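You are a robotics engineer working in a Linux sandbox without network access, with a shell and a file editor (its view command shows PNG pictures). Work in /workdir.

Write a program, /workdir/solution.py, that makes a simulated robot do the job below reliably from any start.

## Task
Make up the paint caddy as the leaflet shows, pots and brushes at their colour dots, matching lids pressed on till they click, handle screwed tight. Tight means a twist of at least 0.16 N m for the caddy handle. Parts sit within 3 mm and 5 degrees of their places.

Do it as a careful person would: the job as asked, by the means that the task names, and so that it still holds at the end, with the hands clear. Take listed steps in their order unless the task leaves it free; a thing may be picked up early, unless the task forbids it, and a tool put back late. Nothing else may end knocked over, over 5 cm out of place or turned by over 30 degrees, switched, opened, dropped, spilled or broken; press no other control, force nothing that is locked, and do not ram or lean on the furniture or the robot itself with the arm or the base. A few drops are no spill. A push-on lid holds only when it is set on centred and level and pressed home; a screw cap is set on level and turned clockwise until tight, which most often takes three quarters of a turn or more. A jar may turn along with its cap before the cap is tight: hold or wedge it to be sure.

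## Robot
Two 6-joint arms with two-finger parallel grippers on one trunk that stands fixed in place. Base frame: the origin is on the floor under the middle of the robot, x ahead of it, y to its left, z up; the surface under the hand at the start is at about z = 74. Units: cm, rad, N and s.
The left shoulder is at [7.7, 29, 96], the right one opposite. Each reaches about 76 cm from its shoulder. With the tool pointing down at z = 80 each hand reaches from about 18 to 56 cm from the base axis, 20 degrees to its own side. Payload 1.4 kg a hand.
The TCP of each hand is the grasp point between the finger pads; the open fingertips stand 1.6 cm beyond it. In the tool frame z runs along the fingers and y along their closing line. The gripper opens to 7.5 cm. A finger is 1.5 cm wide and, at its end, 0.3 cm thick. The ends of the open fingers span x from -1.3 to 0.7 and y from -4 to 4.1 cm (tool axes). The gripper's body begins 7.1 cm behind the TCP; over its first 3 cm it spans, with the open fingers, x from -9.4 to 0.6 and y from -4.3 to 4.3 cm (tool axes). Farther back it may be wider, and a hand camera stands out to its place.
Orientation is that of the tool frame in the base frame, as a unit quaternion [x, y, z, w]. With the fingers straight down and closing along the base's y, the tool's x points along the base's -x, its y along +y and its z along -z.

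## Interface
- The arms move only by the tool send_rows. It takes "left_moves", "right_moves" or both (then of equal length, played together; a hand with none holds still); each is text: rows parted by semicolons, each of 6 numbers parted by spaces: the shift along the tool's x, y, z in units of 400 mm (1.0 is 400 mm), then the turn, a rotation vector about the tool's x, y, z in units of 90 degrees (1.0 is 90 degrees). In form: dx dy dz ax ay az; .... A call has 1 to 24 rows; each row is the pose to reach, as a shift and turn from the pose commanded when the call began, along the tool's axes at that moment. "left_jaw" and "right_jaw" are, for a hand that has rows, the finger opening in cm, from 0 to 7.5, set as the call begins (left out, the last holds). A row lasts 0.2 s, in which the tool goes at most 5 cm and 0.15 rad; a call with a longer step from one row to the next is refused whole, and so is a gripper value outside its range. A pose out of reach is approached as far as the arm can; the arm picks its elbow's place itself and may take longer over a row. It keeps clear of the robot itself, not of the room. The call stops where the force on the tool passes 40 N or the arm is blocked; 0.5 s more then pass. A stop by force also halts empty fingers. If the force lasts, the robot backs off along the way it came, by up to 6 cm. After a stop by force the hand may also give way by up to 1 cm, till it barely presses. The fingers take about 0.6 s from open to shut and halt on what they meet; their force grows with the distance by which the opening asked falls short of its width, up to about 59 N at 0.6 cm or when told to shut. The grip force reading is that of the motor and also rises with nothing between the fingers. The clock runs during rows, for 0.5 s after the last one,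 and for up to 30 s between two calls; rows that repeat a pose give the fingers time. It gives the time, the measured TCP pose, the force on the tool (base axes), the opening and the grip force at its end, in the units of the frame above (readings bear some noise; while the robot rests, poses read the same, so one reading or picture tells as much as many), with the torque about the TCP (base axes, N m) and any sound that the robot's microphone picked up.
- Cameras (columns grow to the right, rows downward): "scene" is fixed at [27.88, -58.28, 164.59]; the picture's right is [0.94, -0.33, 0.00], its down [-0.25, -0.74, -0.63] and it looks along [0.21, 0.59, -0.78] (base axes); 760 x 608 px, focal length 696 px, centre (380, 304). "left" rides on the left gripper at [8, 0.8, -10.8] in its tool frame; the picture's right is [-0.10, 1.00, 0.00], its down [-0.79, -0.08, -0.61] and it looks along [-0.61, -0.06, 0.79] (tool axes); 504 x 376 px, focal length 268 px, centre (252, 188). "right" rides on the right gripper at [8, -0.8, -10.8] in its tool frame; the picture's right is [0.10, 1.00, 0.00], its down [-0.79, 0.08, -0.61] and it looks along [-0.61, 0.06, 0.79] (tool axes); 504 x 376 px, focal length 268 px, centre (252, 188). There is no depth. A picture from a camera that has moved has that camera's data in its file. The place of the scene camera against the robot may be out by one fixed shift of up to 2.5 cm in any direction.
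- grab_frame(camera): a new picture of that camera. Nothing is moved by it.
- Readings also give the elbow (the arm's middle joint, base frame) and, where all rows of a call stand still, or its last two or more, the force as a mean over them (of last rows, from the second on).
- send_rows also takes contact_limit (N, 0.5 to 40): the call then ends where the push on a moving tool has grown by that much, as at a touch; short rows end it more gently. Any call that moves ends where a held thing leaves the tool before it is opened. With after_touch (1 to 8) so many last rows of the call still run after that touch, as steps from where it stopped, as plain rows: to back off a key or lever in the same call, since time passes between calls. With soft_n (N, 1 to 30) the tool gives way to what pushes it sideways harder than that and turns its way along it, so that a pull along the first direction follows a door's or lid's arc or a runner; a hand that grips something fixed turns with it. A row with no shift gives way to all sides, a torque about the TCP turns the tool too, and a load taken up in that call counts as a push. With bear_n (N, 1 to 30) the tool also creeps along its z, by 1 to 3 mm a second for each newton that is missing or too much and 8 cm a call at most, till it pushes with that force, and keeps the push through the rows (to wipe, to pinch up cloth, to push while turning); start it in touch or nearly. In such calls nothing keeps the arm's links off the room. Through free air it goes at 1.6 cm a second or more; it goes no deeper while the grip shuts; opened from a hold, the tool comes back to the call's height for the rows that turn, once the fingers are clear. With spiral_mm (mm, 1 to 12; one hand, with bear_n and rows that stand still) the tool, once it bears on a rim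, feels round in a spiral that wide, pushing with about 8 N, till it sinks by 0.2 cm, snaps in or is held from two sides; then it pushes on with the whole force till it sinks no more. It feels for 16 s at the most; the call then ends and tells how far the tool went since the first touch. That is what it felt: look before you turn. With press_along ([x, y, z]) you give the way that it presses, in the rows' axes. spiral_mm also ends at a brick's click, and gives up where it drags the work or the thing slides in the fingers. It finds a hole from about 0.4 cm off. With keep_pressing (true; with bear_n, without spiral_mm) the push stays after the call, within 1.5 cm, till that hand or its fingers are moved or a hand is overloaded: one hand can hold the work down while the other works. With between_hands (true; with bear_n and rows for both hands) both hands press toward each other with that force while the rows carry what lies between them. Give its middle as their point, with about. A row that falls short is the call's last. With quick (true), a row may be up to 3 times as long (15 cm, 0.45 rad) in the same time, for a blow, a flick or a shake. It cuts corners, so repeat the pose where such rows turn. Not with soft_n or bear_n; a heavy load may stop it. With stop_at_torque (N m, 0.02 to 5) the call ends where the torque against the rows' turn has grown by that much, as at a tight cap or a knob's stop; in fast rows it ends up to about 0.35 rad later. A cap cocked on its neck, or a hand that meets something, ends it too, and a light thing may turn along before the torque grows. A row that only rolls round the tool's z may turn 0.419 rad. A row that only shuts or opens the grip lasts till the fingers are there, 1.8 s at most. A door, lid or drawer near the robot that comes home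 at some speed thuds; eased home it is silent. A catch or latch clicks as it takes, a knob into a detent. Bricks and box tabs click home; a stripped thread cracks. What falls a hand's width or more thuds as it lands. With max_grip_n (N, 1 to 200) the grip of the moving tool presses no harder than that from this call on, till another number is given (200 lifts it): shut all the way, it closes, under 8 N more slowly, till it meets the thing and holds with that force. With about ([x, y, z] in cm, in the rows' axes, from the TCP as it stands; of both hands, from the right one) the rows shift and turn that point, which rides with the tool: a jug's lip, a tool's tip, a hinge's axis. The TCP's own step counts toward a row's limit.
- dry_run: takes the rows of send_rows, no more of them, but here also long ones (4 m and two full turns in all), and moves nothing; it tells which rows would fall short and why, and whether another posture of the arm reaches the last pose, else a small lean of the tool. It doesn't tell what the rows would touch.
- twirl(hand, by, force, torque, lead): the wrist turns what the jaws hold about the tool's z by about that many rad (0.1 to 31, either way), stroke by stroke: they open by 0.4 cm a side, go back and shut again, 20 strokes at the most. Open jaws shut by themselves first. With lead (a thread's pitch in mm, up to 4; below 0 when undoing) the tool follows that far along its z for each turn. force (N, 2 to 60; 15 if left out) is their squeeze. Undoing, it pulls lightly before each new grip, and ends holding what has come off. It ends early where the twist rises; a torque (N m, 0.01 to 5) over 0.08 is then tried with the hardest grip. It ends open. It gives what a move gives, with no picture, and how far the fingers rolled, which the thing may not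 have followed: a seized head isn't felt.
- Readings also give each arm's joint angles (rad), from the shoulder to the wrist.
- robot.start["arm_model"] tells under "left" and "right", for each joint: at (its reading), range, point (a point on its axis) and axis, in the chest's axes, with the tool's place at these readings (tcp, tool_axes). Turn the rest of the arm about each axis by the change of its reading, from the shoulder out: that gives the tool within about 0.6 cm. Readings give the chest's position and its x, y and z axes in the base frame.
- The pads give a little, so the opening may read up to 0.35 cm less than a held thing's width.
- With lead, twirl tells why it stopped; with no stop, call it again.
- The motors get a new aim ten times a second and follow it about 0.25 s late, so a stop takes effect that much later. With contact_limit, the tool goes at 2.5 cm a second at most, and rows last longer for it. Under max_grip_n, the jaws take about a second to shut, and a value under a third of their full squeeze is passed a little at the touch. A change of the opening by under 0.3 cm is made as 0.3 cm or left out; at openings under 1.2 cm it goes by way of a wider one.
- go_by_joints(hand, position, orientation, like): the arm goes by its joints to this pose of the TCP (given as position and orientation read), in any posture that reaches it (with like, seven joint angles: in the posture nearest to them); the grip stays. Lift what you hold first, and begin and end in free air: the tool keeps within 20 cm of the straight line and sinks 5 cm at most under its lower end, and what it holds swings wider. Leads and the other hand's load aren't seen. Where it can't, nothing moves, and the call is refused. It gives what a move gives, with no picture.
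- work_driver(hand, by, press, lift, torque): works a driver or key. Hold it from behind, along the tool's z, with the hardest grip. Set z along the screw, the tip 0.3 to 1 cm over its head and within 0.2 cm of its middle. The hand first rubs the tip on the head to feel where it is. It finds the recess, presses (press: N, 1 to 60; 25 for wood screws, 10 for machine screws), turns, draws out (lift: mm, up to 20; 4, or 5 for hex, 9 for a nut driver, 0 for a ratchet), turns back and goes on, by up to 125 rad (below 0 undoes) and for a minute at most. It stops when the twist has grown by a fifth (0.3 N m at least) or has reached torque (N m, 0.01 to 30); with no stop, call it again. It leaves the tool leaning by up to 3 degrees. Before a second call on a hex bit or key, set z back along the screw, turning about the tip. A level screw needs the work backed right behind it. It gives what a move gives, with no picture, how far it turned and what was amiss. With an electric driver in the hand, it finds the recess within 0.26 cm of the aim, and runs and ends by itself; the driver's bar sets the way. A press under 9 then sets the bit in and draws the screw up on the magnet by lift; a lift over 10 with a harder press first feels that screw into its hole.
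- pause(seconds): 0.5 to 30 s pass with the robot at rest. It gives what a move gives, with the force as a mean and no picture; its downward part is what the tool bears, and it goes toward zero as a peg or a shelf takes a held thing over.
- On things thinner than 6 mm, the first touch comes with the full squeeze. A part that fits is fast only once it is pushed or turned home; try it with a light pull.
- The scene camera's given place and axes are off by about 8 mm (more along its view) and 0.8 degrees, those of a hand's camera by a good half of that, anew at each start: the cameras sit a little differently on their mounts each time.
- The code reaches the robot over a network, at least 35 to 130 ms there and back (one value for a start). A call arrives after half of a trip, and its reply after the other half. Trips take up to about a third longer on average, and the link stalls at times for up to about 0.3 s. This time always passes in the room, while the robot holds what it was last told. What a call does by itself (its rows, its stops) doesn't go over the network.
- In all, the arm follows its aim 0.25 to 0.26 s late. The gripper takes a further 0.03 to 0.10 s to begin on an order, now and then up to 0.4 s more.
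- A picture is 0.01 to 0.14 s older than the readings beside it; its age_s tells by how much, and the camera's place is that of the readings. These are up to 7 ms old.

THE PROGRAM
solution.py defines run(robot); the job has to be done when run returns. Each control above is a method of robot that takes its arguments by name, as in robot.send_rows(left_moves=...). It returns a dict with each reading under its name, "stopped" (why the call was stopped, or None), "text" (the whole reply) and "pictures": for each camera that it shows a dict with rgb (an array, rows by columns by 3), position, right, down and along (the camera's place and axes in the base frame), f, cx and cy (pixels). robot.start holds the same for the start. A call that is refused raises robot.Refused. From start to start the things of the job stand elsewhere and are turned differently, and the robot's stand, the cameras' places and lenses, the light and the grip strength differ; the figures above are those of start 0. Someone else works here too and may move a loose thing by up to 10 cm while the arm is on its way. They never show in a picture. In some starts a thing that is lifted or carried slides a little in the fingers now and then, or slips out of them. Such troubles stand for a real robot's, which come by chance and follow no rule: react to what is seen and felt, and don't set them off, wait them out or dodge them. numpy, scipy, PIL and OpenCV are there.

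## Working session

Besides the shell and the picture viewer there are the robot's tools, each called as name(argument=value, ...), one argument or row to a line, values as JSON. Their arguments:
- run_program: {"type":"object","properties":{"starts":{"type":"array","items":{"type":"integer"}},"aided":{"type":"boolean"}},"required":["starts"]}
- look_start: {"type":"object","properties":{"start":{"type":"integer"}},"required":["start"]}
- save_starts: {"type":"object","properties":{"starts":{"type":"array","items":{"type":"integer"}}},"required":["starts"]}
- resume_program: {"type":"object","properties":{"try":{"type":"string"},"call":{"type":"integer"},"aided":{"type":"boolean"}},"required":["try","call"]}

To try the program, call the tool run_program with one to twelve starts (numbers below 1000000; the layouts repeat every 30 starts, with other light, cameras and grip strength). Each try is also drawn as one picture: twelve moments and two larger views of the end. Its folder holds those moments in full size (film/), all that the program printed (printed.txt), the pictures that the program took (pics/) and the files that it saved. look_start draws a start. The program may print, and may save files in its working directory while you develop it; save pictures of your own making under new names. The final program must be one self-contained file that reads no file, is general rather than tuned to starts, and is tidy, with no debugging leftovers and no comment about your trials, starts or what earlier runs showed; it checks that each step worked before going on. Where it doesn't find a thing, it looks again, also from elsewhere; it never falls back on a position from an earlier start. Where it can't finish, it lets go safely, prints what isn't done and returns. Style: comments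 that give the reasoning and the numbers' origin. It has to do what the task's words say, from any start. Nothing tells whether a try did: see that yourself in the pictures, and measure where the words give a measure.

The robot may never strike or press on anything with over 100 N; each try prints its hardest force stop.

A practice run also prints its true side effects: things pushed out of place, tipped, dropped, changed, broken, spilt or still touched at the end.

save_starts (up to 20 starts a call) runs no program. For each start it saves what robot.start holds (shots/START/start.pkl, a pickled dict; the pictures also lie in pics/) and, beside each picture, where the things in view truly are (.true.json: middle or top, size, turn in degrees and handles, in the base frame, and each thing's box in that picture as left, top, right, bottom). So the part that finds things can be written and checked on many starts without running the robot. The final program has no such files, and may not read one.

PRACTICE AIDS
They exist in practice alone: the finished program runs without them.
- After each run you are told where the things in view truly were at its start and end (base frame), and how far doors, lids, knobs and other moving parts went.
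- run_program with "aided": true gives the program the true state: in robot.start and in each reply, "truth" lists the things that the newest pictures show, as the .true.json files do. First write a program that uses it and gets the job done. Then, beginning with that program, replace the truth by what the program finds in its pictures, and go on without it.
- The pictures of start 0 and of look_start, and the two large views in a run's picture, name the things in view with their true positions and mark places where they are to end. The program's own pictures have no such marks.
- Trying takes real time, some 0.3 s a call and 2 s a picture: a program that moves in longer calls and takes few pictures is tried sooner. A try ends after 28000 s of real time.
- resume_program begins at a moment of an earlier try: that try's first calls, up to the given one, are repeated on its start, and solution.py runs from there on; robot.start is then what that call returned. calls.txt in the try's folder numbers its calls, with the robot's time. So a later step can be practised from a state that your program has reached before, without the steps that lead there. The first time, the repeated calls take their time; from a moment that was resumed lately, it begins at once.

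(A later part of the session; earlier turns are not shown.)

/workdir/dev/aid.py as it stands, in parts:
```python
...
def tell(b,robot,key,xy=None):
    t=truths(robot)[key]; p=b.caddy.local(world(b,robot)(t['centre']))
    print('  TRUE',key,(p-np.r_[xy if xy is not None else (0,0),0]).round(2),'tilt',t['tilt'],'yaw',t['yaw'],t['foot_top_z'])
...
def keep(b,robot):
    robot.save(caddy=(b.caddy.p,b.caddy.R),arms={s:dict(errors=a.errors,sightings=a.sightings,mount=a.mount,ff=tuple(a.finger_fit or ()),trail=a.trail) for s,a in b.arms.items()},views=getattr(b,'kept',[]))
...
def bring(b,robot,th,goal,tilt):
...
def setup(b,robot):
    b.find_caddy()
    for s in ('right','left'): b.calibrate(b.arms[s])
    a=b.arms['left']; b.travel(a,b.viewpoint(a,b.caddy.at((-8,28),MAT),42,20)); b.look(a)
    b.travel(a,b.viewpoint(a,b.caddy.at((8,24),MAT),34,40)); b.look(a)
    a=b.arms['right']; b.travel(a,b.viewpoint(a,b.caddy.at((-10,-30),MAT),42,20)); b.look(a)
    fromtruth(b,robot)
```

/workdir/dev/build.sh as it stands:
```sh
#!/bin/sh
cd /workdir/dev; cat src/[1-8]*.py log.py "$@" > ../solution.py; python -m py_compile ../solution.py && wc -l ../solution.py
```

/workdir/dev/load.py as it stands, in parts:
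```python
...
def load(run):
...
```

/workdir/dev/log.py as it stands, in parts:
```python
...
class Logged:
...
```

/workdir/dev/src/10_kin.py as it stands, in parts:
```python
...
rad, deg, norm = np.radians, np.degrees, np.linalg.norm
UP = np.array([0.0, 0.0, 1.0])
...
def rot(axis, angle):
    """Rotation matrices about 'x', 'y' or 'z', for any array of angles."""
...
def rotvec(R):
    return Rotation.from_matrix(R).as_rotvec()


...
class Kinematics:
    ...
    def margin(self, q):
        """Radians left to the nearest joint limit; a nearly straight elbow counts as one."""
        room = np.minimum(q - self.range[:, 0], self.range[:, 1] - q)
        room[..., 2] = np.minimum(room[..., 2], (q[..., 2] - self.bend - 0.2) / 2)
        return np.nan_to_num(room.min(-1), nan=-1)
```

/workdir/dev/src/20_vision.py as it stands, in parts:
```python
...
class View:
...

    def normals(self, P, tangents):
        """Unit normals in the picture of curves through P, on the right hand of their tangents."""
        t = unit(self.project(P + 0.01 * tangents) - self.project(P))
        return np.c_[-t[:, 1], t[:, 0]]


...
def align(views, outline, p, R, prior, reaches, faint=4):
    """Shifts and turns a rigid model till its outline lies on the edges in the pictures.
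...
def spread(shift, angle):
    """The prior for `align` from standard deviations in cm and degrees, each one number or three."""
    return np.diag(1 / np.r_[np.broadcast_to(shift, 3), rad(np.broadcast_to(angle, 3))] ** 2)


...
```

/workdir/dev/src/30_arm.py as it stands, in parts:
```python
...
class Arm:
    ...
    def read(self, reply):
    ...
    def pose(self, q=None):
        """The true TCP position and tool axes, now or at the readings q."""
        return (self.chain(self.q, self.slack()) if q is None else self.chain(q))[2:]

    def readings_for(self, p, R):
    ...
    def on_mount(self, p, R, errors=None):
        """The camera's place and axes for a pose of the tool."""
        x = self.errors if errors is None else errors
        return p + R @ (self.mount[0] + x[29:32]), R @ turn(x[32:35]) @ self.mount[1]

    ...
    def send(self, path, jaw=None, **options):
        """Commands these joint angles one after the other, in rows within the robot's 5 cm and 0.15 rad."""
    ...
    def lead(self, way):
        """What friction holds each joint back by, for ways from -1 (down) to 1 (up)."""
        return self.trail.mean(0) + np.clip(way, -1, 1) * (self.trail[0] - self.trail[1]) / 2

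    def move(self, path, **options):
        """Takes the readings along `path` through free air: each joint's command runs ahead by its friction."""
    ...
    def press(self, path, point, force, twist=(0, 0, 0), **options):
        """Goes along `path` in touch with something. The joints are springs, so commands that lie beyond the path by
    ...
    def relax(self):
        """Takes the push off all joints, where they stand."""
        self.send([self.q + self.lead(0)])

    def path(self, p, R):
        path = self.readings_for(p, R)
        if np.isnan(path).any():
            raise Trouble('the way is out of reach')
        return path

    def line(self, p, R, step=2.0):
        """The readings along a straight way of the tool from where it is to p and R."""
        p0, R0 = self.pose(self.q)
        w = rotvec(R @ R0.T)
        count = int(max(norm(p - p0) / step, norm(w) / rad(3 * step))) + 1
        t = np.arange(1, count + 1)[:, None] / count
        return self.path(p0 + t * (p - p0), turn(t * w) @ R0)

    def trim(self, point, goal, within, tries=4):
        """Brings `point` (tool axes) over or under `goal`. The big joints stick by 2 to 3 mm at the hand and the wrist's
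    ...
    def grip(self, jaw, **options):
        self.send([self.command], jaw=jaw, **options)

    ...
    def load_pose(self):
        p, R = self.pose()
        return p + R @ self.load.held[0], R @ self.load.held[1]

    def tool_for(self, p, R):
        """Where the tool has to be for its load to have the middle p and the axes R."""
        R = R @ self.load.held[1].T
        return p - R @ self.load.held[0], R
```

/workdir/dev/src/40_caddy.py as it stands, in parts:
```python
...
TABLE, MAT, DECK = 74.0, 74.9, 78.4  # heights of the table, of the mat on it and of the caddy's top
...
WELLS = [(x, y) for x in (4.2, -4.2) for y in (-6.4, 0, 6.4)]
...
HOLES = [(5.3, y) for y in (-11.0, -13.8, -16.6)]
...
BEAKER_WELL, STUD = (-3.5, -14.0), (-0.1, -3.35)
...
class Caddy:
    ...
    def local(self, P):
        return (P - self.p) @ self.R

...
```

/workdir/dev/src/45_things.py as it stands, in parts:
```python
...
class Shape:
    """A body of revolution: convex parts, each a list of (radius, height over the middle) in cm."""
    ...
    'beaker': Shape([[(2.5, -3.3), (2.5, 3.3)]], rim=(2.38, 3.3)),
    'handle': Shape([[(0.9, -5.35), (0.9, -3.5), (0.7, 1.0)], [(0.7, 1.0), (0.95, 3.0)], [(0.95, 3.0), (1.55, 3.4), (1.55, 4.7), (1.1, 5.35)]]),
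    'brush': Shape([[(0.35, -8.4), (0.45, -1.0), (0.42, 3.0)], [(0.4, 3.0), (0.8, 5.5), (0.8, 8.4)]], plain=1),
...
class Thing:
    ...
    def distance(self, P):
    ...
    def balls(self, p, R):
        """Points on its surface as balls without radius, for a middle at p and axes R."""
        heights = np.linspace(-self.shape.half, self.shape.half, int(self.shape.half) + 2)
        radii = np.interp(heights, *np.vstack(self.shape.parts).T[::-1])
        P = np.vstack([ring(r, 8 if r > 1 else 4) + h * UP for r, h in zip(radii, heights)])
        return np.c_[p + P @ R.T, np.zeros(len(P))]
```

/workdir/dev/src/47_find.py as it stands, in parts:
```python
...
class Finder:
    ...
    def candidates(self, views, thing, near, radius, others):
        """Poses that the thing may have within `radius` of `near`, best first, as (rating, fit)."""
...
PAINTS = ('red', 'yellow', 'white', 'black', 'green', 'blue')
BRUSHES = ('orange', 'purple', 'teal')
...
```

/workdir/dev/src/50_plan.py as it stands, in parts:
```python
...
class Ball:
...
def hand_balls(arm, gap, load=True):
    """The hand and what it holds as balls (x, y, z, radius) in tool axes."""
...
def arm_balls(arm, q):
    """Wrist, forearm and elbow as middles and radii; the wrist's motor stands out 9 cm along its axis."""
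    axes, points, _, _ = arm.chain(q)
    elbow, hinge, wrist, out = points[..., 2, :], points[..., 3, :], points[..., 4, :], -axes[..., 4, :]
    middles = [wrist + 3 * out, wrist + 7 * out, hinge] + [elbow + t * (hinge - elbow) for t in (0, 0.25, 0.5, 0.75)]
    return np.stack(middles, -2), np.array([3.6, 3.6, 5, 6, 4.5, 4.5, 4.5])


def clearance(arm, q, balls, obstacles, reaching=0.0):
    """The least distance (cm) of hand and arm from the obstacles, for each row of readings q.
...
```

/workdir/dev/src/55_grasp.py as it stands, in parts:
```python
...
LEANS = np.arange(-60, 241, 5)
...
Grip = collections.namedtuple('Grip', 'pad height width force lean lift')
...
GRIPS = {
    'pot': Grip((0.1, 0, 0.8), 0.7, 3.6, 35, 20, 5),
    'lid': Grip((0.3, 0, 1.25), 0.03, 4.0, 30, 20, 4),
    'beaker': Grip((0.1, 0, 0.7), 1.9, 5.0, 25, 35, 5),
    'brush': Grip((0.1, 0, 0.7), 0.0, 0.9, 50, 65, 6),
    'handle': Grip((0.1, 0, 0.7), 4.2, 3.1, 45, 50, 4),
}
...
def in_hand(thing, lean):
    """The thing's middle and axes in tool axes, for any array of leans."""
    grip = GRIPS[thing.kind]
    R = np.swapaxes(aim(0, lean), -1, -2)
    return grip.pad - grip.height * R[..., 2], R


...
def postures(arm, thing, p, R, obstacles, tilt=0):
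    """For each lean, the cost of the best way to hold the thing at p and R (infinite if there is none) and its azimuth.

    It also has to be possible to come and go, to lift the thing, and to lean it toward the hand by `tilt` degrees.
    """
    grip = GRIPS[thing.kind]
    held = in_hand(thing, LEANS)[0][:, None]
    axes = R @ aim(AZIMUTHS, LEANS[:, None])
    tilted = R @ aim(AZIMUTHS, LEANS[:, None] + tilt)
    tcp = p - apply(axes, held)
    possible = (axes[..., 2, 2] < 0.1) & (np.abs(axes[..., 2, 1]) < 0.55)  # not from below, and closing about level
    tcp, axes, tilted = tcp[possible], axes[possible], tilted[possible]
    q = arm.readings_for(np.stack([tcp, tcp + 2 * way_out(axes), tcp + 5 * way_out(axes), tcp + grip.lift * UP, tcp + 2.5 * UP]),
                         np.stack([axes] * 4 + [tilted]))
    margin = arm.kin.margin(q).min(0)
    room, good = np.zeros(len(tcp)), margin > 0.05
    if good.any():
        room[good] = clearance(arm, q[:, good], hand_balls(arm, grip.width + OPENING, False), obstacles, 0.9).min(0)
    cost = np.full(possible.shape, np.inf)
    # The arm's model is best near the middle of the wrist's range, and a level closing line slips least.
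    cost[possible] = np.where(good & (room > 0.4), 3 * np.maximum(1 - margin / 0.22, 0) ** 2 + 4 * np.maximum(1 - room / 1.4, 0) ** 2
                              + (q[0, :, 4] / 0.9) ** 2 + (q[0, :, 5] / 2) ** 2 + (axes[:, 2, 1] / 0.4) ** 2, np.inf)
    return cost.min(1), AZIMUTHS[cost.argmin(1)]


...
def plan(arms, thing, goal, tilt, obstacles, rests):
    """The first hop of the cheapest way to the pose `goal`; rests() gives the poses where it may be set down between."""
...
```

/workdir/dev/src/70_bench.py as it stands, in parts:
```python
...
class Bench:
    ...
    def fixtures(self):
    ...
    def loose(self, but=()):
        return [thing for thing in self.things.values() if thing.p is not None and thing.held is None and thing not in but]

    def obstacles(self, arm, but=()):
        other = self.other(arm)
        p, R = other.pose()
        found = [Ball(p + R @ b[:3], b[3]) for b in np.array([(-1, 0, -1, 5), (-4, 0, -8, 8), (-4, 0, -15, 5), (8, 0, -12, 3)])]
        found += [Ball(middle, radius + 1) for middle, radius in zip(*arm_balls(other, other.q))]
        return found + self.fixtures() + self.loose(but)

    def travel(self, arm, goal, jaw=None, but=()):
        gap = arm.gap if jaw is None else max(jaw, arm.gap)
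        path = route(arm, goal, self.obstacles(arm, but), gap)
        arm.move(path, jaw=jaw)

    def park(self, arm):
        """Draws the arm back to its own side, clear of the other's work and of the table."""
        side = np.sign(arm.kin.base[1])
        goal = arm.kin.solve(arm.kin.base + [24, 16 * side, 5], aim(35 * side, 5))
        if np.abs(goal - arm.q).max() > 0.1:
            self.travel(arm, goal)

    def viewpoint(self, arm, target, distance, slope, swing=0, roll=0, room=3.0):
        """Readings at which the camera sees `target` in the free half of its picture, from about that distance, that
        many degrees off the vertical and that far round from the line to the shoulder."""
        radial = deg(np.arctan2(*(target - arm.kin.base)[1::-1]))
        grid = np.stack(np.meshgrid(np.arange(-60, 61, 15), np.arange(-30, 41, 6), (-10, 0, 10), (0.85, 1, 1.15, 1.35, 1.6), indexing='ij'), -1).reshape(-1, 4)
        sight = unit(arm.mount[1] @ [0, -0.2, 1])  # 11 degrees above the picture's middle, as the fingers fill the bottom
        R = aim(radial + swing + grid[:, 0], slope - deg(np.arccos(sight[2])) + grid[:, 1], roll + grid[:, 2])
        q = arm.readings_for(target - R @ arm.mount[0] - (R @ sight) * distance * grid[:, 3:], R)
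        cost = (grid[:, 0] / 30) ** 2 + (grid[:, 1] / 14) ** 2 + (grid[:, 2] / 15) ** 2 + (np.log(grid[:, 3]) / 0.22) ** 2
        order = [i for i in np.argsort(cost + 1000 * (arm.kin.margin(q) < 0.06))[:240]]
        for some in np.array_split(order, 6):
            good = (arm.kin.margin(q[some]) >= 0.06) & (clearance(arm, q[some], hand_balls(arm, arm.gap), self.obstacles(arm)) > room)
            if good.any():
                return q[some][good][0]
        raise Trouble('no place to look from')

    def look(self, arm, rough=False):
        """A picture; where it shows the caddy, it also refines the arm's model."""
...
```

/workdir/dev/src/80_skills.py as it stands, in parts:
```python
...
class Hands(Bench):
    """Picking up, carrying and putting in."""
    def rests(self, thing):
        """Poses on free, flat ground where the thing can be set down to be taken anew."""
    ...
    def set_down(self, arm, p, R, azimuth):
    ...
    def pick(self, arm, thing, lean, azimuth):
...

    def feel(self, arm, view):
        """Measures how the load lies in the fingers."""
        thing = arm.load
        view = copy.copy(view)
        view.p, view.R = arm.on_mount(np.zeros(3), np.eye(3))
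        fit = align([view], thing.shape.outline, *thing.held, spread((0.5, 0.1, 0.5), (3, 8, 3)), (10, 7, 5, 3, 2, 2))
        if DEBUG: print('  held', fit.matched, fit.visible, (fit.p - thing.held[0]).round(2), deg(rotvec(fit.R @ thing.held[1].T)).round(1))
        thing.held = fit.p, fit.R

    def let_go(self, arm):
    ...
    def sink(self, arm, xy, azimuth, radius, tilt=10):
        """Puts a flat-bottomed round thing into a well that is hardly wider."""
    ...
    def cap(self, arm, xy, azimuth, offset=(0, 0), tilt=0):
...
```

View /workdir/v/m.png

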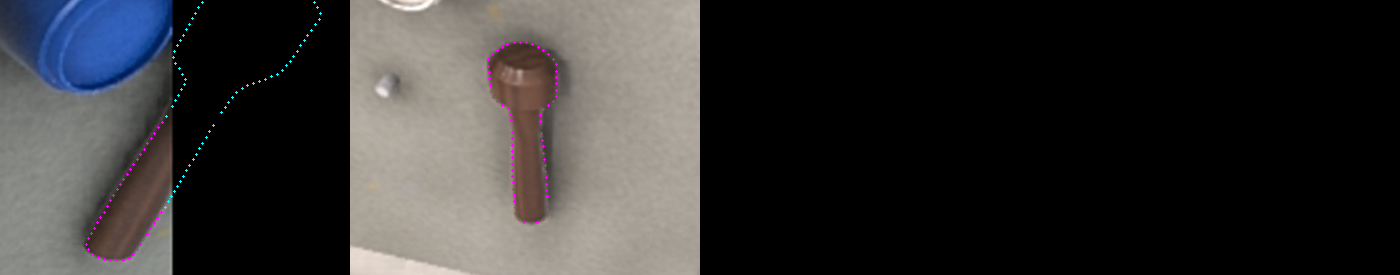

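```bash
cd /workdir/dev; python - <<'EOF'
import re
def sub(f,a,b):
    s=open(f).read(); assert s.count(a)==1,(f,a,s.count(a)); open(f,'w').write(s.replace(a,b))
sub('src/45_things.py',"Shape([[(0.9, -5.35), (0.9, -3.5), (0.7, 1.0)], [(0.7, 1.0), (0.95, 3.0)], [(0.95, 3.0), (1.55, 3.4), (1.55, 4.7), (1.1, 5.35)]])",
 "Shape([[(0.88, -5.35), (0.88, -2.5), (0.7, 1.0)], [(0.7, 1.0), (0.8, 2.5)], [(0.8, 2.5), (1.52, 3.1), (1.52, 4.7), (1.0, 5.3)]])")
sub('src/80_skills.py','''    def feel(self, arm, view):
        """Measures how the load lies in the fingers."""
        thing = arm.load
        view = copy.copy(view)
        view.p, view.R = arm.on_mount(np.zeros(3), np.eye(3))
        fit = align([view], thing.shape.outline, *thing.held, spread((0.5, 0.1, 0.5), (3, 8, 3)), (10, 7, 5, 3, 2, 2))
''','''    def feel(self, arm, view, beside=None):
        """Measures how the load lies in the fingers, from the hand's own picture and maybe one of the other hand's."""
        thing = arm.load
        views = [view.seen_from(*view.tool)]
        if beside:
            # The caddy, which both pictures show, ties them together.
            tool = view.caddy.local(view.tool[0]), view.caddy.R.T @ view.tool[1]
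            views.append(beside.seen_from(beside.caddy.p, beside.caddy.R).seen_from(*tool))
        (p, R), prior = thing.held, spread((0.5, 0.3 if beside else 0.1, 0.5), (3, 8, 3))
        fit = align(views, thing.shape.outline, p, R, prior, (4, 3, 2, 2))
        if fit.matched < 0.85 * fit.visible:
            # It may have slid along the pads, or turned between them.
            pad = np.array(GRIPS[thing.kind].pad)
            starts = [(pad + rot('y', rad(angle)) @ (p - pad) + slide * R[:, 2], rot('y', rad(angle)) @ R)
                      for angle in (0, -7, 7, -16, 16) for slide in (0, -0.4, 0.3)]
            fit = max([fit] + [align(views, thing.shape.outline, *start, prior, (7, 5, 3, 2, 2)) for start in starts],
                      key=lambda fit: fit.matched / (fit.visible + 10))
''')
sub('src/20_vision.py','''    def normals(self, P, tangents):''','''    def seen_from(self, p, R):
        """A copy whose camera is given in the frame with origin p and axes R."""
        other = copy.copy(self)
        other.p, other.R = (self.p - p) @ R, R.T @ self.R
        return other

    def normals(self, P, tangents):''')
sub('src/55_grasp.py','''    possible = (axes[..., 2, 2] < 0.1) & (np.abs(axes[..., 2, 1]) < 0.55)  # not from below, and closing about level
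''','''    possible = (axes[..., 2, 2] < 0.1) & (np.abs(axes[..., 2, 1]) < 0.55)  # not from below, and closing about level
    possible &= np.array([thing.balls(*in_hand(thing, lean))[:, 2].min() > -4.3 for lean in LEANS])[:, None]  # clear of the palm
''')
sub('src/55_grasp.py',"Grip((0.1, 0, 0.7), 0.0, 0.9, 50, 65, 6)","Grip((0.1, 0, 0.7), -1.0, 0.9, 50, 65, 6)")
sub('src/55_grasp.py',"Grip((0.1, 0, 0.7), 4.2, 3.1, 45, 50, 4)","Grip((0.1, 0, 0.7), 3.9, 3.1, 45, 45, 4)")
sub('src/70_bench.py','''            good = (arm.kin.margin(q[some]) >= 0.06) & (clearance(arm, q[some], hand_balls(arm, arm.gap), self.obstacles(arm)) > room)
''','''            good = (arm.kin.margin(q[some]) >= 0.06) & (clearance(arm, q[some], hand_balls(arm, arm.gap), self.obstacles(arm)) > room)
            rays = target + (R[some] @ sight)[:, None] * -np.arange(1.5, 0.8 * distance, 0.7)[:, None]
            good &= np.min([o.distance(rays).min(1) for o in hiding] + [np.ones(len(some))], 0) > 0.4
''')
sub('src/70_bench.py',"swing=0, roll=0, room=3.0):","swing=0, roll=0, room=3.0, hiding=()):")
sub('src/70_bench.py','''        other = self.other(arm)
        p, R = other.pose()
        found = [Ball(p + R @ b[:3], b[3]) for b in np.array([(-1, 0, -1, 5), (-4, 0, -8, 8), (-4, 0, -15, 5), (8, 0, -12, 3)])]
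        found += [Ball(middle, radius + 1) for middle, radius in zip(*arm_balls(other, other.q))]
        return found + self.fixtures() + self.loose(but)
''','''        other = self.other(arm)
        p, R = other.pose()
        found = [Ball(p + R @ b[:3], b[3]) for b in np.array([(-1, 0, -1, 5), (-4, 0, -8, 8), (-4, 0, -15, 5), (8, 0, -12, 3)])]
        found += [Ball(middle, radius + 1) for middle, radius in zip(*arm_balls(other, other.q))]
        if other.load:
            other.load.p, other.load.R = other.load_pose()
            found.append(other.load)
        return found + self.fixtures() + self.loose(but)
''')
EOF
cat > expE.py <<'EOF'

DEBUG=1
import os
def seat(b,key,xy,z):
    th=b.things[key]; th.p=b.caddy.at(xy,z); th.R=np.eye(3)
def lids(b,robot,offs):
    for c,xy,o in zip(PAINTS,WELLS,offs):
        th=b.things['pot',c]
        h=bring(b,robot,th,(b.caddy.at(xy,DECK+.8),b.caddy.R),10); a=h.arm
        b.sink(a,xy,h.end,1.86)
        b.let_go(a); b.look(a); tell(b,robot,('pot',c),xy); seat(b,('pot',c),xy,DECK)
    for c,xy,o in zip(PAINTS,WELLS,offs):
        th=b.things['lid',c]
        h=bring(b,robot,th,(b.caddy.at(xy,80.25),b.caddy.R),0); a=h.arm
        b.cap(a,xy,h.end,o)
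        b.let_go(a); b.look(a); tell(b,robot,('lid',c),xy); seat(b,('lid',c),xy,80.25)
def over(b,robot,a,xy,top,az,heights=(2.0,0.5)):
    th=a.load; half=th.shape.half; R=b.caddy.R@rot('z',rad(az)); o=b.other(a); foot=np.array([0,0,-half])
    def tool(c,h): return a.tool_for(c.at(xy,top+h+half),R)
    b.travel(a,a.path(*tool(b.caddy,heights[0])))
    target=b.caddy.at(xy,top+.5); head=deg(np.arctan2(R[1,0],R[0,0])); radial=deg(np.arctan2(*(target-o.kin.base)[1::-1]))
    sw=np.clip(min((head+90-radial,head-90-radial),key=lambda x:abs((x+180)%360-180)),-40,40)
    b.travel(o,b.viewpoint(o,target,20,50,sw,hiding=b.loose()),0)
    for h in heights[1:]+heights[-1:]:
        v=b.look(a); s=b.look(o); b.feel(a,v); b.feel(a,v,s); tell(b,robot,(th.kind,th.colour),xy)
        p,ax=a.load_pose(); print('  foot',((p+ax@foot-v.caddy.at(xy,top))@R).round(2),deg(rotvec(R.T@ax)).round(1),'mid',v.caddy.local(p)-np.r_[xy,0])
        a.move(a.line(*tool(v.caddy,h)))
        a.trim(th.held[0]+th.held[1]@foot,v.caddy.at(xy),0.05)
    def where():
        p,ax=a.load_pose(); return ((p+ax@foot-v.caddy.at(xy,top))@R).round(2),deg(rotvec(R.T@ax)).round(1),np.round(a.reply[a.side+'_force']),np.array(a.reply[a.side+'_moment'])
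    print('  over',*where())
    return v.caddy,R,tool,where,th.held[0]+th.held[1]@foot
def brushes(b,robot):
    for c,xy in zip(BRUSHES,HOLES):
        th=b.things['brush',c]
        h=bring(b,robot,th,(b.caddy.at(xy,DECK-1.5+8.4),b.caddy.R),0); a=h.arm
        cad,R,tool,where,point=over(b,robot,a,xy,DECK,h.end)
        for hs,f in (((.3,.1,-.1,-.3),1),((-.5,-.8,-1),1.5),((-1.3,-1.6,-1.9),2)):
            a.press(np.array([a.path(*tool(cad,x)) for x in hs]),point,-f*UP); print('  in',*where())
            b.look(b.other(a)); tell(b,robot,('brush',c),xy)
        b.let_go(a); b.look(b.other(a)); tell(b,robot,('brush',c),xy); seat(b,('brush',c),xy,84)
def beaker(b,robot):
    th=b.things['beaker','grey']; xy=BEAKER_WELL
    h=bring(b,robot,th,(b.caddy.at(xy,DECK+2),b.caddy.R),10); a=h.arm
    b.sink(a,xy,h.end,2.55); b.let_go(a); b.look(a); tell(b,robot,('beaker','grey'),xy); seat(b,('beaker','grey'),xy,79.5)
def handle(b,robot):
    th=b.things['handle','brown']; xy=STUD; a=b.arms['left']
    b.travel(a,b.viewpoint(a,th.p,24,40)); v=b.look(a); b.travel(a,b.viewpoint(a,th.p,24,40,-35)); v2=b.look(a)
    r,f=b.finder.candidates([v,v2],th,th.p,8,[])[0]; th.p,th.R=f.p,f.R; print('handle',r,th.p,th.R[:,2])
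    for _ in range(4):
        h=plan(list(b.arms.values()),th,(b.caddy.at(xy,DECK+5.35),b.caddy.R),0,b.fixtures()+b.loose([th]),lambda:b.rests(th)); a=h.arm
        b.park(b.other(a)); b.pick(a,th,h.lean,h.start)
        if h.last: break
        b.set_down(a,h.p,h.R,h.end)
    cad,R,tool,where,point=over(b,robot,a,xy,DECK+1.4,h.end)
    for hs,f in (((.3,.1,-.1,-.3),1),((-.5,-.8,-1),2),((-1.2,-1.4,-1.4),4)):
        a.press(np.array([a.path(*tool(cad,x)) for x in hs]),point,-f*UP); print('  in',*where())
        b.look(b.other(a)); tell(b,robot,('handle','brown'),xy)
    az=np.arange(h.end+90,h.end-91,-5.0)
    def at(z,h): return a.readings_for(*a.tool_for(cad.at(xy,h),b.caddy.R@rot('z',rad(z))))
    z0=a.load_pose()[0][2]; ok=az[a.kin.margin(np.array([at(z,z0) for z in az]))>.08]; print('range',ok[0],ok[-1],h.end)
    hi,lo=min(ok[0],h.end+50),max(ok[-1],h.end-50); cur=h.end; total=0
    a.grip(0,max_grip_n=20)
    for stroke in range(14):
        while cur>lo:
            zs=np.arange(cur-2.5,cur-15.1,-2.5); zs=zs[zs>=lo]; total+=cur-zs[-1]; cur=zs[-1]; z0=a.load_pose()[0][2]; a.heard=''
            a.press(np.array([at(z,z0) for z in zs]),point,-3*UP)
            tw=(a.command-a.q-a.lead(np.sign(a.command-a.q)))*a.STIFFNESS
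            w=where(); print('  turn',total,cur,w[0],w[1],w[2],w[3],'lag %.1f'%(cur-h.end-w[1][2]),[l for l in a.heard.split('\n') if not l.startswith(('left','right','chest','clock'))] or '')
            if abs(w[3][2])>.6: break
        b.look(b.other(a)); tell(b,robot,('handle','brown'),xy)
        a.relax(); a.grip(4.4); a.send([a.command]*2)
        if cur>lo: break
        a.move(np.array([at(z,z0) for z in np.arange(cur+5,hi+1,5)])); cur=hi
        a.grip(0,max_grip_n=20); a.send([a.command]*3)
    b.let_go(a); b.look(a)
def _run(robot):
    np.set_printoptions(precision=2,suppress=True,linewidth=200)
    robot=Logged(robot); b=Hands(robot); st=int(os.getcwd().split('start')[-1])
    try:
        setup(b,robot)
        if st==0: lids(b,robot,((0,0),(0,0),(.1,0)))
        if st==6: lids(b,robot,((0,.15),(.25,0),(0,.3)))
        if st==1: beaker(b,robot); brushes(b,robot)
        if st in (10,21): handle(b,robot)
    except Exception:
        import traceback; traceback.print_exc()
    finally: keep(b,robot)
def run(robot):
    import contextlib
    with open('out.txt','w',buffering=1) as f, contextlib.redirect_stdout(f), contextlib.redirect_stderr(f): _run(robot)
EOF
./build.sh aid.py expE.py
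```

```text
1583 ../solution.py
```

run_program(
  starts=[0,6,1,21],
  aided=true,
)

```text
start 0: the program ran to its end; ended at 271 s after 170 calls; force stops 0; side effects: caddy lid red is still touched; picture: runs/015_start0/film.png
truly, at the start (base frame, cm): white paint pot middle [50.2, 37.4, 77.0], turned -49.0 degrees; yellow paint pot middle [33.0, 27.7, 76.1], turned -119.0 degrees; red paint pot middle [46.6, 51.7, 77.0], turned 37.0 degrees; blue paint pot middle [55.9, 28.6, 77.0], turned -81.0 degrees; green paint pot middle [27.5, 39.2, 76.1], turned -1.0 degrees; black paint pot middle [53.5, 48.0, 77.0], turned 158.0 degrees; orange paintbrush middle [61.2, -16.0, 83.3], turned -90.0 degrees; purple paintbrush middle [61.2, -12.0, 83.3], turned -90.0 degrees; teal paintbrush middle [61.2, -20.0, 83.3], turned -90.0 degrees; rinse beaker middle [68.0, -13.8, 78.2], turned 75.0 degrees; white pot lid middle [42.9, -23.3, 75.2], turned -19.0 degrees; yellow pot lid middle [54.2, -12.0, 75.4], turned -90.0 degrees; red pot lid middle [49.8, -34.0, 75.4], turned -170.0 degrees; blue pot lid middle [54.2, -28.0, 75.4], turned -90.0 degrees; green pot lid middle [33.1, -15.9, 74.5], turned -22.0 degrees; black pot lid middle [54.2, -20.0, 75.4], turned -90.0 degrees
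truly, at the end (base frame, cm): white paint pot middle [58.9, 19.7, 78.4], turned -66.0 degrees; yellow paint pot middle [58.8, 13.5, 78.4], turned -109.0 degrees; red paint pot middle [58.8, 6.9, 78.4], turned -13.0 degrees; blue paint pot middle [55.9, 28.6, 77.0], turned -81.0 degrees; green paint pot middle [27.5, 39.2, 76.1], turned -1.0 degrees; black paint pot middle [53.5, 48.0, 77.0], turned 158.0 degrees; orange paintbrush middle [61.2, -16.0, 83.3], turned -90.0 degrees; purple paintbrush middle [61.2, -12.0, 83.3], turned -90.0 degrees; teal paintbrush middle [61.2, -20.0, 83.3], turned -90.0 degrees; rinse beaker middle [68.0, -13.8, 78.2], turned 75.0 degrees; white pot lid middle [42.9, -23.3, 75.2], turned -19.0 degrees; yellow pot lid middle [54.2, -12.0, 75.4], turned -90.0 degrees; red pot lid middle [58.8, 6.9, 80.5], turned -128.0 degrees; blue pot lid middle [54.2, -28.0, 75.4], turned -90.0 degrees; green pot lid middle [33.1, -15.9, 74.5], turned -22.0 degrees; black pot lid middle [54.2, -20.0, 75.4], turned -90.0 degrees

start 6: the program ran to its end; ended at 261 s after 169 calls; force stops 0; side effects: caddy lid red is still touched; picture: runs/015_start6/film.png
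truly, at the start (base frame, cm): white paint pot middle [54.7, 38.0, 77.0], turned -90.0 degrees; yellow paint pot middle [45.4, 30.9, 77.0], turned 8.0 degrees; red paint pot middle [36.2, 43.1, 76.1], turned 65.0 degrees; blue paint pot middle [55.2, 27.8, 77.0], turned -63.0 degrees; green paint pot middle [49.0, 38.3, 77.0], turned -178.0 degrees; black paint pot middle [52.0, 51.6, 77.0], turned 138.0 degrees; orange paintbrush middle [61.2, -16.0, 83.3], turned -90.0 degrees; purple paintbrush middle [61.2, -12.0, 83.3], turned -90.0 degrees; teal paintbrush middle [61.2, -20.0, 83.3], turned -90.0 degrees; rinse beaker middle [68.3, -28.6, 78.2], turned 147.0 degrees; white pot lid middle [32.3, -10.2, 74.5], turned 121.0 degrees; yellow pot lid middle [55.2, -9.1, 75.4], turned 21.0 degrees; red pot lid middle [43.3, -28.9, 75.3], turned 84.0 degrees; blue pot lid middle [53.4, -26.2, 75.4], turned -137.0 degrees; green pot lid middle [46.7, -12.0, 75.4], turned -90.0 degrees; black pot lid middle [55.5, -18.8, 75.4], turned 19.0 degrees
truly, at the end (base frame, cm): white paint pot middle [58.9, 19.9, 78.4], turned -110.0 degrees; yellow paint pot middle [59.0, 13.5, 78.4], turned -12.0 degrees; red paint pot middle [59.0, 7.1, 78.4], turned 15.0 degrees; blue paint pot middle [55.2, 27.8, 77.0], turned -63.0 degrees; green paint pot middle [49.0, 38.3, 77.0], turned -178.0 degrees; orange paintbrush middle [61.2, -16.0, 83.3], turned -90.0 degrees; purple paintbrush middle [61.2, -12.0, 83.3], turned -90.0 degrees; teal paintbrush middle [61.2, -20.0, 83.3], turned -90.0 degrees; rinse beaker middle [68.3, -28.6, 78.2], turned 147.0 degrees; white pot lid middle [32.3, -10.2, 74.5], turned 121.0 degrees; yellow pot lid middle [55.2, -9.1, 75.4], turned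 21.0 degrees; red pot lid middle [59.0, 7.1, 80.5], turned 109.0 degrees; blue pot lid middle [53.4, -26.2, 75.4], turned -138.0 degrees; green pot lid middle [46.7, -12.0, 75.4], turned -90.0 degrees; black pot lid middle [55.5, -18.8, 75.4], turned 19.0 degrees; paint caddy block middle [54.2, 9.0, 77.3], turned -90.0 degrees

start 1: the program ran to its end; ended at 321 s after 221 calls; force stops 0; side effects: none; picture: runs/015_start1/film.png
truly, at the start (base frame, cm): white paint pot middle [53.1, 41.7, 77.0], turned 168.0 degrees; yellow paint pot middle [46.3, 28.1, 77.0], turned 164.0 degrees; red paint pot middle [45.6, 47.7, 77.0], turned -40.0 degrees; blue paint pot middle [55.1, 31.6, 77.0], turned 44.0 degrees; green paint pot middle [31.3, 25.7, 76.1], turned 99.0 degrees; black paint pot middle [53.0, 52.0, 77.0], turned 146.0 degrees; orange paintbrush middle [61.2, -16.0, 83.3], turned -90.0 degrees; purple paintbrush middle [61.2, -12.0, 83.3], turned -90.0 degrees; teal paintbrush middle [61.2, -20.0, 83.3], turned -90.0 degrees; rinse beaker middle [71.2, -28.3, 78.2], turned 152.0 degrees; white pot lid middle [31.9, -11.4, 74.5], turned -32.0 degrees; yellow pot lid middle [54.2, -12.0, 75.4], turned -90.0 degrees; red pot lid middle [44.4, -34.5, 75.2], turned 100.0 degrees; blue pot lid middle [48.3, -26.9, 75.4], turned 100.0 degrees; green pot lid middle [37.7, 1.4, 74.5], turned -97.0 degrees; black pot lid middle [55.3, -21.4, 75.4], turned 164.0 degrees
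truly, at the end (base frame, cm): white paint pot middle [53.5, 42.2, 77.0], turned 168.0 degrees; yellow paint pot middle [46.8, 28.5, 77.0], turned 165.0 degrees; red paint pot middle [46.0, 48.1, 77.0], turned -40.0 degrees; blue paint pot middle [55.6, 32.1, 77.0], turned 45.0 degrees; green paint pot middle [31.3, 25.7, 76.1], turned 99.0 degrees; orange paintbrush middle [70.9, -0.6, 75.4], turned 141.0 degrees; purple paintbrush middle [58.7, -7.4, 77.8], turned -176.0 degrees; teal paintbrush middle [61.1, -8.2, 77.1], turned 138.0 degrees; rinse beaker middle [52.0, -0.1, 79.6], turned -176.0 degrees; white pot lid middle [31.9, -11.4, 74.5], turned -32.0 degrees; yellow pot lid middle [55.0, -11.5, 75.4], turned -90.0 degrees; red pot lid middle [44.7, -34.5, 75.1], turned 92.0 degrees; blue pot lid middle [49.3, -26.5, 75.4], turned 100.0 degrees; black pot lid middle [56.2, -20.9, 75.4], turned 164.0 degrees; paint caddy block middle [54.9, 9.6, 77.3], turned -89.0 degrees; paint caddy work board middle [60.4, 9.5, 75.9], turned -90.0 degrees

start 21: the program ran to its end; ended at 551 s after 345 calls; force stops 0; side effects: none; picture: runs/015_start21/film.png
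truly, at the start (base frame, cm): white paint pot middle [51.8, 35.1, 77.0], turned 85.0 degrees; yellow paint pot middle [38.5, 21.4, 76.1], turned 20.0 degrees; blue paint pot middle [54.7, 30.0, 77.0], turned -90.0 degrees; green paint pot middle [35.1, 33.0, 76.1], turned 153.0 degrees; black paint pot middle [50.2, 45.0, 77.0], turned -138.0 degrees; orange paintbrush middle [61.2, -16.0, 83.3], turned -90.0 degrees; purple paintbrush middle [61.2, -12.0, 83.3], turned -90.0 degrees; teal paintbrush middle [61.2, -20.0, 83.3], turned -90.0 degrees; rinse beaker middle [71.7, -24.4, 78.2], turned -39.0 degrees; white pot lid middle [46.7, -20.0, 75.4], turned -90.0 degrees; yellow pot lid middle [54.2, -12.0, 75.4], turned -90.0 degrees; red pot lid middle [32.9, -16.2, 74.5], turned -152.0 degrees; blue pot lid middle [55.9, -31.5, 75.4], turned 83.0 degrees; green pot lid middle [38.7, -8.4, 74.5], turned -128.0 degrees; black pot lid middle [54.2, -20.0, 75.4], turned -90.0 degrees; caddy handle middle [61.3, 39.5, 76.2], turned -129.0 degrees
truly, at the end (base frame, cm): white paint pot middle [51.8, 35.1, 77.0], turned 85.0 degrees; yellow paint pot middle [38.5, 21.4, 76.1], turned 20.0 degrees; red paint pot middle [38.1, 46.3, 76.1], turned 134.0 degrees; blue paint pot middle [54.7, 30.0, 77.0], turned -90.0 degrees; green paint pot middle [35.1, 33.0, 76.1], turned 153.0 degrees; black paint pot middle [50.2, 45.0, 77.0], turned -138.0 degrees; orange paintbrush middle [61.2, -16.0, 83.3], turned -90.0 degrees; purple paintbrush middle [61.2, -12.0, 83.3], turned -90.0 degrees; teal paintbrush middle [61.2, -20.0, 83.3], turned -90.0 degrees; rinse beaker middle [71.7, -24.4, 78.2], turned -39.0 degrees; white pot lid middle [46.7, -20.0, 75.4],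 turned -90.0 degrees; yellow pot lid middle [54.2, -12.0, 75.4], turned -90.0 degrees; red pot lid middle [32.9, -16.2, 74.5], turned -152.0 degrees; blue pot lid middle [55.9, -31.5, 75.4], turned 83.0 degrees; green pot lid middle [38.7, -8.4, 74.5], turned -128.0 degrees; black pot lid middle [54.2, -20.0, 75.4], turned -90.0 degrees
```

```bash
cd /workdir/runs; for s in 0 6 1; do echo == $s; cat 015_start$s/out.txt | cut -c1-220; done
```

```text
== 0
red pot plan 4.0 left 30 30 340 True
  pre 85 93 [0.14 0.02 0.07] rating 0.70
  at [ 0.07 -0.02  0.13]
  gap 3.46 32.7
  held 67 67 [-0.24 -0.01  0.09] [ 1.  -2.2 -0.8]
  held 68 68 [ 0.    0.01 -0.02] [-0.1  1.5  0.2]
  over [0.21 0.05 0.51] [-0.2 -9.7 -0.1]
  in [ 0.03  0.12 -1.74] [ 0.3 -0.4 -0. ]
  TRUE ('pot', 'red') [-0.1  0.1  0. ] tilt 0 yaw -14.0 [76.3, 80.5]
yellow pot plan 3.7 left 25 330 340 True
  pre 80 90 [ 0.03 -0.01 -0.06] rating 0.55
  at [-0.02  0.02 -0.07]
  gap 3.46 34.3
  held 57 66 [-0.62 -0.05  0.67] [0.2 4.7 0.7]
  held 64 64 [ 0.35  0.03 -0.76] [-0.1 -6.  -0.3]
  over [ 0.48 -0.03  0.73] [ -0.5 -10.5  -0.1]
  in [ 0.09 -0.08 -1.5 ] [-0.5 -0.5  0.1]
  TRUE ('pot', 'yellow') [-0.1  0.1  0. ] tilt 0 yaw -109.0 [76.3, 80.5]
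white pot plan 3.4 left 20 10 350 True
  pre 77 89 [-0.07  0.02  0.03] rating 0.37
  at [-0.01 -0.05  0.14]
  gap 3.46 32.5
  held 68 68 [-0.09 -0.03 -0.08] [-0.5  0.2  0.6]
  held 65 67 [-0.04  0.    0.02] [ 0.2  2.6 -0. ]
  over [ 0.33 -0.01  0.52] [-0.1 -9.7 -0.2]
  in [ 0.11 -0.02 -1.79] [ 0.  -0.6 -0.2]
  TRUE ('pot', 'white') [ 0.  -0.1  0. ] tilt 0 yaw -66.0 [76.3, 80.5]
red lid plan 5.2 right 40 0 40 True
  pre 20 93 [ 0.21 -0.15 -0.03] rating 0.21
  at [0.43 0.05 0.56]
  gap 3.76 26.0
  held 59 68 [-0.89 -0.02 -0.11] [ 1.6  0.8 -1.1]
  held 66 68 [-0.11  0.06  0.28] [-0.3  1.2  0.2]
  over [-0.01 -0.04  0.7 ] [-0.2 -0.  -0.5] [-1. -0. -2.]
  TRUE ('lid', 'red') [-0.1 -0.1  2.6] tilt 1 yaw -128.0 [80.4, 81.6]
  on 1 [0.03 0.01 0.85] [-0.2 -0.2 -0.4] [-1. -1.  1.]
  on 3 [-0.02  0.12  0.39] [-0.1 -0.  -0.4] [-1.  0.  4.]
  TRUE ('lid', 'red') [-0.2 -0.1  2.2] tilt 1 yaw -128.0 [80.0, 81.2]
  on 7 [0.03 0.07 0.37] [-0.2 -0.2 -0.4] [2. 0. 7.] 
  on 11 [-0.03 -0.04  0.29] [-0.1 -0.2 -0.5] [-6. -5.  4.] ['heard: snap']
  on 15 [0.06 0.23 0.3 ] [-0.1 -0.1 -0.3] [2. 1. 6.] 
  on 20 [0.05 0.11 0.25] [-0.1 -0.2 -0.4] [-5. -3.  6.] 
Traceback (most recent call last):
  File "solution.py", line 1574, in _run
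    if st==0: lids(b,robot,((0,0),(0,0),(.1,0)))
              ~~~~^^^^^^^^^^^^^^^^^^^^^^^^^^^^^^
  File "solution.py", line 1507, in lids
    b.cap(a,xy,h.end,o)
    ~~~~~^^^^^^^^^^^^^^
  File "solution.py", line 1422, in cap
    arm.press(np.tile(arm.path(*tool(caddy, 0, tilt)), (len(F), 1)), point, -F[:, None] * UP)
    ~~~~~~~~~^^^^^^^^^^^^^^^^^^^^^^^^^^^^^^^^^^^^^^^^^^^^^^^^^^^^^^^^^^^^^^^^^^^^^^^^^^^^^^^^
  File "solution.py", line 497, in press
    self.send(path + give + self.lead(steps / rad(0.1) + 0.5 * np.clip(give / self.TRAIL[0], -1, 1)), **options)
    ~~~~~~~~~^^^^^^^^^^^^^^^^^^^^^^^^^^^^^^^^^^^^^^^^^^^^^^^^^^^^^^^^^^^^^^^^^^^^^^^^^^^^^^^^^^^^^^^^^^^^^^^^^^^
  File "solution.py", line 452, in send
    raise Trouble('the %s arm was stopped: %s' % (self.side, why))
<run_path>.Trouble: the right arm was stopped: stopped in row 10 (right hand): the arm was blocked; the commanded pose is now the measured one
== 6
red pot plan 4.0 left 30 20 330 True
  pre 90 96 [0.37 0.17 0.17] rating 0.58
  at [-0.05 -0.1  -0.12]
  gap 3.48 33.6
  held 67 68 [-0.21  0.01 -0.06] [ 1.4 -2.6 -0.2]
  held 66 68 [ 0.01  0.   -0.02] [-0.6  0.   0.1]
  over [ 0.34 -0.05  0.7 ] [ -0.3 -10.1  -0.2]
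  in [ 0.08 -0.01 -1.61] [-0.5 -0.5  0.2]
  TRUE ('pot', 'red') [-0.1  0.1  0. ] tilt 0 yaw 15.0 [76.3, 80.5]
yellow pot plan 3.5 left 25 0 340 True
  pre 87 94 [-0.06  0.02  0.04] rating 0.75
  at [-0.03  0.01 -0.29]
  gap 3.46 31.1
  held 60 61 [-0.12 -0.   -0.02] [-0.1 -0.4 -0.5]
  held 58 61 [-0.02  0.01 -0.02] [ 0.2  2.2 -0.2]
  over [ 0.34 -0.01  0.64] [-0.4 -9.8 -0. ]
  in [ 0.14  0.05 -1.33] [-0.5 -0.8  0.2]
  TRUE ('pot', 'yellow') [0.1 0.1 0. ] tilt 0 yaw -12.0 [76.3, 80.5]
white pot plan 3.4 left 20 10 350 True
  pre 69 79 [-0.07 -0.01  0.06] rating 0.35
  at [ 0.1  -0.09  0.35]
  gap 3.45 32.8
  held 66 70 [-0.06 -0.02  0.02] [-0.6  0.5  0.4]
  held 67 70 [ 0.03  0.01 -0.09] [ 0.4  0.9 -0.2]
  over [0.34 0.04 0.66] [-0.2 -9.7 -0. ]
  in [ 0.11  0.04 -2.03] [-0.1 -0.3  0. ]
  TRUE ('pot', 'white') [-0.   0.1  0. ] tilt 0 yaw -110.0 [76.3, 80.5]
red lid plan 7.1 left 40 300 330 True
  pre 83 91 [ 0.01 -0.11  0.02] rating 0.73
  at [-0.05 -0.14  0.59]
  gap 3.71 29.5
  held 83 85 [ 0.08 -0.01 -0.23] [-2.5 -1.   2.2]
  held 81 86 [ 0.01  0.   -0.01] [0.  0.1 0.4]
  over [0.04 0.19 0.96] [0.5 0.  0.1] [ 0. -0.  2.]
  TRUE ('lid', 'red') [0.3 0.1 2.7] tilt 1 yaw 110.0 [80.5, 81.7]
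  on 1 [0.22 0.23 0.72] [ 0.5 -0.7  0.1] [-3.  0.  1.]
  on 3 [-0.06  0.1   0.45] [ 0.1  0.  -0.1] [ 1. -1.  6.]
  TRUE ('lid', 'red') [-0.   0.1  2.3] tilt 6 yaw 109.0 [79.8, 81.5]
  on 7 [-0.08 -0.07  0.3 ] [ 0.2 -0.  -0.3] [-3.  0.  5.] 
  on 11 [-0.12  0.09  0.26] [ 0.2  0.  -0.1] [-4.  0.  6.] ['heard: snap']
  on 15 [-0.09 -0.06  0.26] [ 0.2 -0.1 -0.3] [-3.  0.  6.] 
  on 20 [-0.03 -0.09  0.26] [ 0.2  0.  -0.3] [-6.  2.  4.] 
  on 25 [ 0.01 -0.15  0.23] [ 0.3 -0.  -0.3] [-3.  2.  7.] 
Traceback (most recent call last):
  File "solution.py", line 1575, in _run
    if st==6: lids(b,robot,((0,.15),(.25,0),(0,.3)))
              ~~~~^^^^^^^^^^^^^^^^^^^^^^^^^^^^^^^^^^
  File "solution.py", line 1507, in lids
    b.cap(a,xy,h.end,o)
    ~~~~~^^^^^^^^^^^^^^
  File "solution.py", line 1422, in cap
    arm.press(np.tile(arm.path(*tool(caddy, 0, tilt)), (len(F), 1)), point, -F[:, None] * UP)
    ~~~~~~~~~^^^^^^^^^^^^^^^^^^^^^^^^^^^^^^^^^^^^^^^^^^^^^^^^^^^^^^^^^^^^^^^^^^^^^^^^^^^^^^^^
  File "solution.py", line 497, in press
    self.send(path + give + self.lead(steps / rad(0.1) + 0.5 * np.clip(give / self.TRAIL[0], -1, 1)), **options)
    ~~~~~~~~~^^^^^^^^^^^^^^^^^^^^^^^^^^^^^^^^^^^^^^^^^^^^^^^^^^^^^^^^^^^^^^^^^^^^^^^^^^^^^^^^^^^^^^^^^^^^^^^^^^^
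  File "solution.py", line 452, in send
    raise Trouble('the %s arm was stopped: %s' % (self.side, why))
<run_path>.Trouble: the left arm was stopped: stopped in row 12 (left hand): the arm was blocked; the commanded pose is now the measured one
== 1
grey beaker plan 3.9 right 50 0 30 True
  pre 96 115 [0.42 0.01 0.12] rating 0.71
  at [0.08 0.05 0.37]
  gap 4.84 25.9
  held 75 77 [-0.09  0.05  0.02] [0.4 0.2 1.2]
  held 74 77 [ 0.01  0.   -0.01] [ 0.5 -0.2 -0.1]
  over [0.35 0.02 0.27] [ 0.  -9.7 -0. ]
  in [ 0.14 -0.08 -1.69] [-0.6 -0.8 -0.1]
  TRUE ('beaker', 'grey') [ 0.1 -0.   1.2] tilt 0 yaw -176.0 [76.3, 82.9]
orange brush plan 3.6 right 70 0 40 True
  pre 63 67 [-0.05 -0.06 -0.01] rating 0.76
  at [ 0.09 -0.04  0.19]
  gap 0.82 52.3
  held 51 54 [ 0.08 -0.   -0.13] [ 0.1 13.6 -0.6]
  held 51 56 [-0.15 -0.    0.27] [0.1 3.2 0.1]
  held 62 67 [-0.32  0.   -0.13] [-0.2 -1.4 -0. ]
  TRUE ('brush', 'orange') [ 0.3  0.2 10.8] tilt 14 yaw -50.0 [80.9, 97.5]
  foot [ 0.01 -0.    2.62] [-0.1  1.8 -0.3] mid [ 0.2   0.19 11.02]
  held 55 60 [-0.03  0.    0.17] [ 0.1  3.6 -0.1]
  held 73 90 [-0.13  0.02  0.48] [ 0.6  9.  -0.4]
  TRUE ('brush', 'orange') [-0.1  0.1  8.6] tilt 16 yaw -50.0 [78.8, 95.2]
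  foot [-1.22 -0.06  0.87] [-0.7 12.8 -0.2] mid [0.47 0.44 9.06]
  over [-0.19 -0.03  1.85] [-2.5 -1.3  5.7] [-6. -4.  3.] [-0.07 -0.03  0.05]
  in [ 0.13 -1.23  1.82] [-1.5 -2.3  0.1] [-13. -11.  16.] [-1.87  2.05  0.01]
  TRUE ('brush', 'orange') [ 0.2 -1.4  9.8] tilt 31 yaw -49.0 [80.7, 95.6]
  in [ 0.26 -1.41  1.92] [-1.4 -2.9 -0.5] [-15. -10.  18.] [-2.16  2.42 -0.01]
  TRUE ('brush', 'orange') [ 0.2 -1.5  9.8] tilt 31 yaw -50.0 [80.8, 95.7]
  in [ 0.94 -1.62  2.37] [-1.8 -5.5 -0.9] [-14. -10.  20.] [-2.22  2.64 -0.12]
  TRUE ('brush', 'orange') [ 0.6 -1.4 10.3] tilt 34 yaw -50.0 [81.5, 95.9]
  TRUE ('brush', 'orange') [10.9 -3.  -3. ] tilt 90 yaw 141.0 [74.9, 75.8]
purple brush plan 4.6 right 65 20 80 True
  pre 64 69 [-0.1  -0.04 -0.02] rating 0.75
  at [0.   0.12 0.13]
  gap 0.82 53.1
  held 52 55 [-0.59 -0.01 -0.42] [-0.  13.8 -0.3]
  held 55 56 [-0.01  0.02  0.16] [ 0.1  3.8 -0.3]
  held 59 65 [-0.01  0.01  0.08] [-0.   0.3 -0. ]
  TRUE ('brush', 'purple') [-0.   0.4 10. ] tilt 14 yaw -29.0 [80.1, 96.7]
  foot [-0.36  0.1   2.12] [-0.4  4.   0.4] mid [-0.11  0.25 10.5 ]
  held 55 58 [0.08 0.   0.24] [ 0.1  2.  -0. ]
  held 63 74 [-0.    0.    0.08] [-0.2 -1.1  0. ]
  TRUE ('brush', 'purple') [0.1 0.2 8.3] tilt 18 yaw -30.0 [78.5, 94.9]
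  foot [0.11 0.03 0.37] [ 0.6  1.3 -0.4] mid [0.11 0.29 8.77]
  over [ 0.07 -0.12  0.45] [ 0.   0.1 -0.8] [3. 0. 1.] [-0.02  0.03  0.09]
  in [ 0.1   0.09 -0.11] [ 0.2  0.1 -0.5] [-8. -3.  6.] [-0.1   0.16 -0.09]
  TRUE ('brush', 'purple') [ 0.1 -0.1  7.9] tilt 19 yaw -30.0 [78.2, 94.5]
  in [ 0.12 -0.12 -0.15] [-0.8 -0.8  0.6] [-8. -4.  7.] [-0.06  0.15 -0.07]
  TRUE ('brush', 'purple') [ 0.1 -0.1  7.9] tilt 20 yaw -28.0 [78.2, 94.4]
  in [ 0.4  -0.3  -0.19] [-1.5 -1.2  1.2] [-9. -2.  8.] [-0.02  0.14 -0.02]
  TRUE ('brush', 'purple') [0.2 0.1 7.9] tilt 20 yaw -28.0 [78.2, 94.4]
  TRUE ('brush', 'purple') [-0.6 -2.6  5. ] tilt 51 yaw -9.0 [77.8, 89.1]
teal brush plan 4.8 right 65 10 80 True
  pre 64 67 [-0.13 -0.06 -0.02] rating 0.78
  at [0.03 0.04 0.04]
  gap 0.82 53.1
  held 51 54 [-0.57  0.   -0.42] [ 0.  15.7 -0.5]
  held 54 54 [0.06 0.   0.15] [ 0.1  2.2 -0.1]
  held 59 68 [-0.01  0.    0.21] [ 0.2  2.9 -0. ]
  TRUE ('brush', 'teal') [0.2 0.2 9.9] tilt 16 yaw -18.0 [80.1, 96.5]
  foot [-0.6  -0.09  2.  ] [ 0.   5.1 -0.4] mid [ 0.12  0.12 10.37]
  held 53 58 [0.07 0.01 0.21] [ 0.1  0.4 -0. ]
  held 65 81 [-0.1   0.02  0.51] [-0.2  6.7 -0.2]
  TRUE ('brush', 'teal') [0.1 0.  8.4] tilt 21 yaw -18.0 [78.7, 94.8]
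  foot [-0.32 -0.05  0.62] [ 0.1  7.3 -0.3] mid [0.19 0.72 8.95]
  over [ 0.02 -0.02  0.82] [-0.2 -0.1 -0. ] [-6. -1.  3.] [ 0.01 -0.15  0.03]
  in [ 0.02 -0.17  0.22] [ 0.1 -0.3 -0.1] [-9. -2.  7.] [-0.57  0.3  -0.22]
  TRUE ('brush', 'teal') [ 0.1 -0.6  8. ] tilt 29 yaw -17.0 [78.8, 94.1]
  in [ 0.17 -0.11  0.27] [ 0.2 -0.6  0. ] [-9. -3. 10.] [-0.99  0.47 -0.36]
  TRUE ('brush', 'teal') [ 0.1 -0.7  8.1] tilt 29 yaw -16.0 [78.9, 94.1]
  in [ 0.03 -0.07  0.23] [ 1.1 -0.7  0.7] [-12.  -3.  13.] [-1.39  0.72 -0.61]
  TRUE ('brush', 'teal') [ 0.1 -0.6  8.1] tilt 29 yaw -16.0 [78.9, 94.1]
  TRUE ('brush', 'teal') [ 1.1 -5.  -1.3] tilt 78 yaw 138.0 [74.8, 79.3]
```

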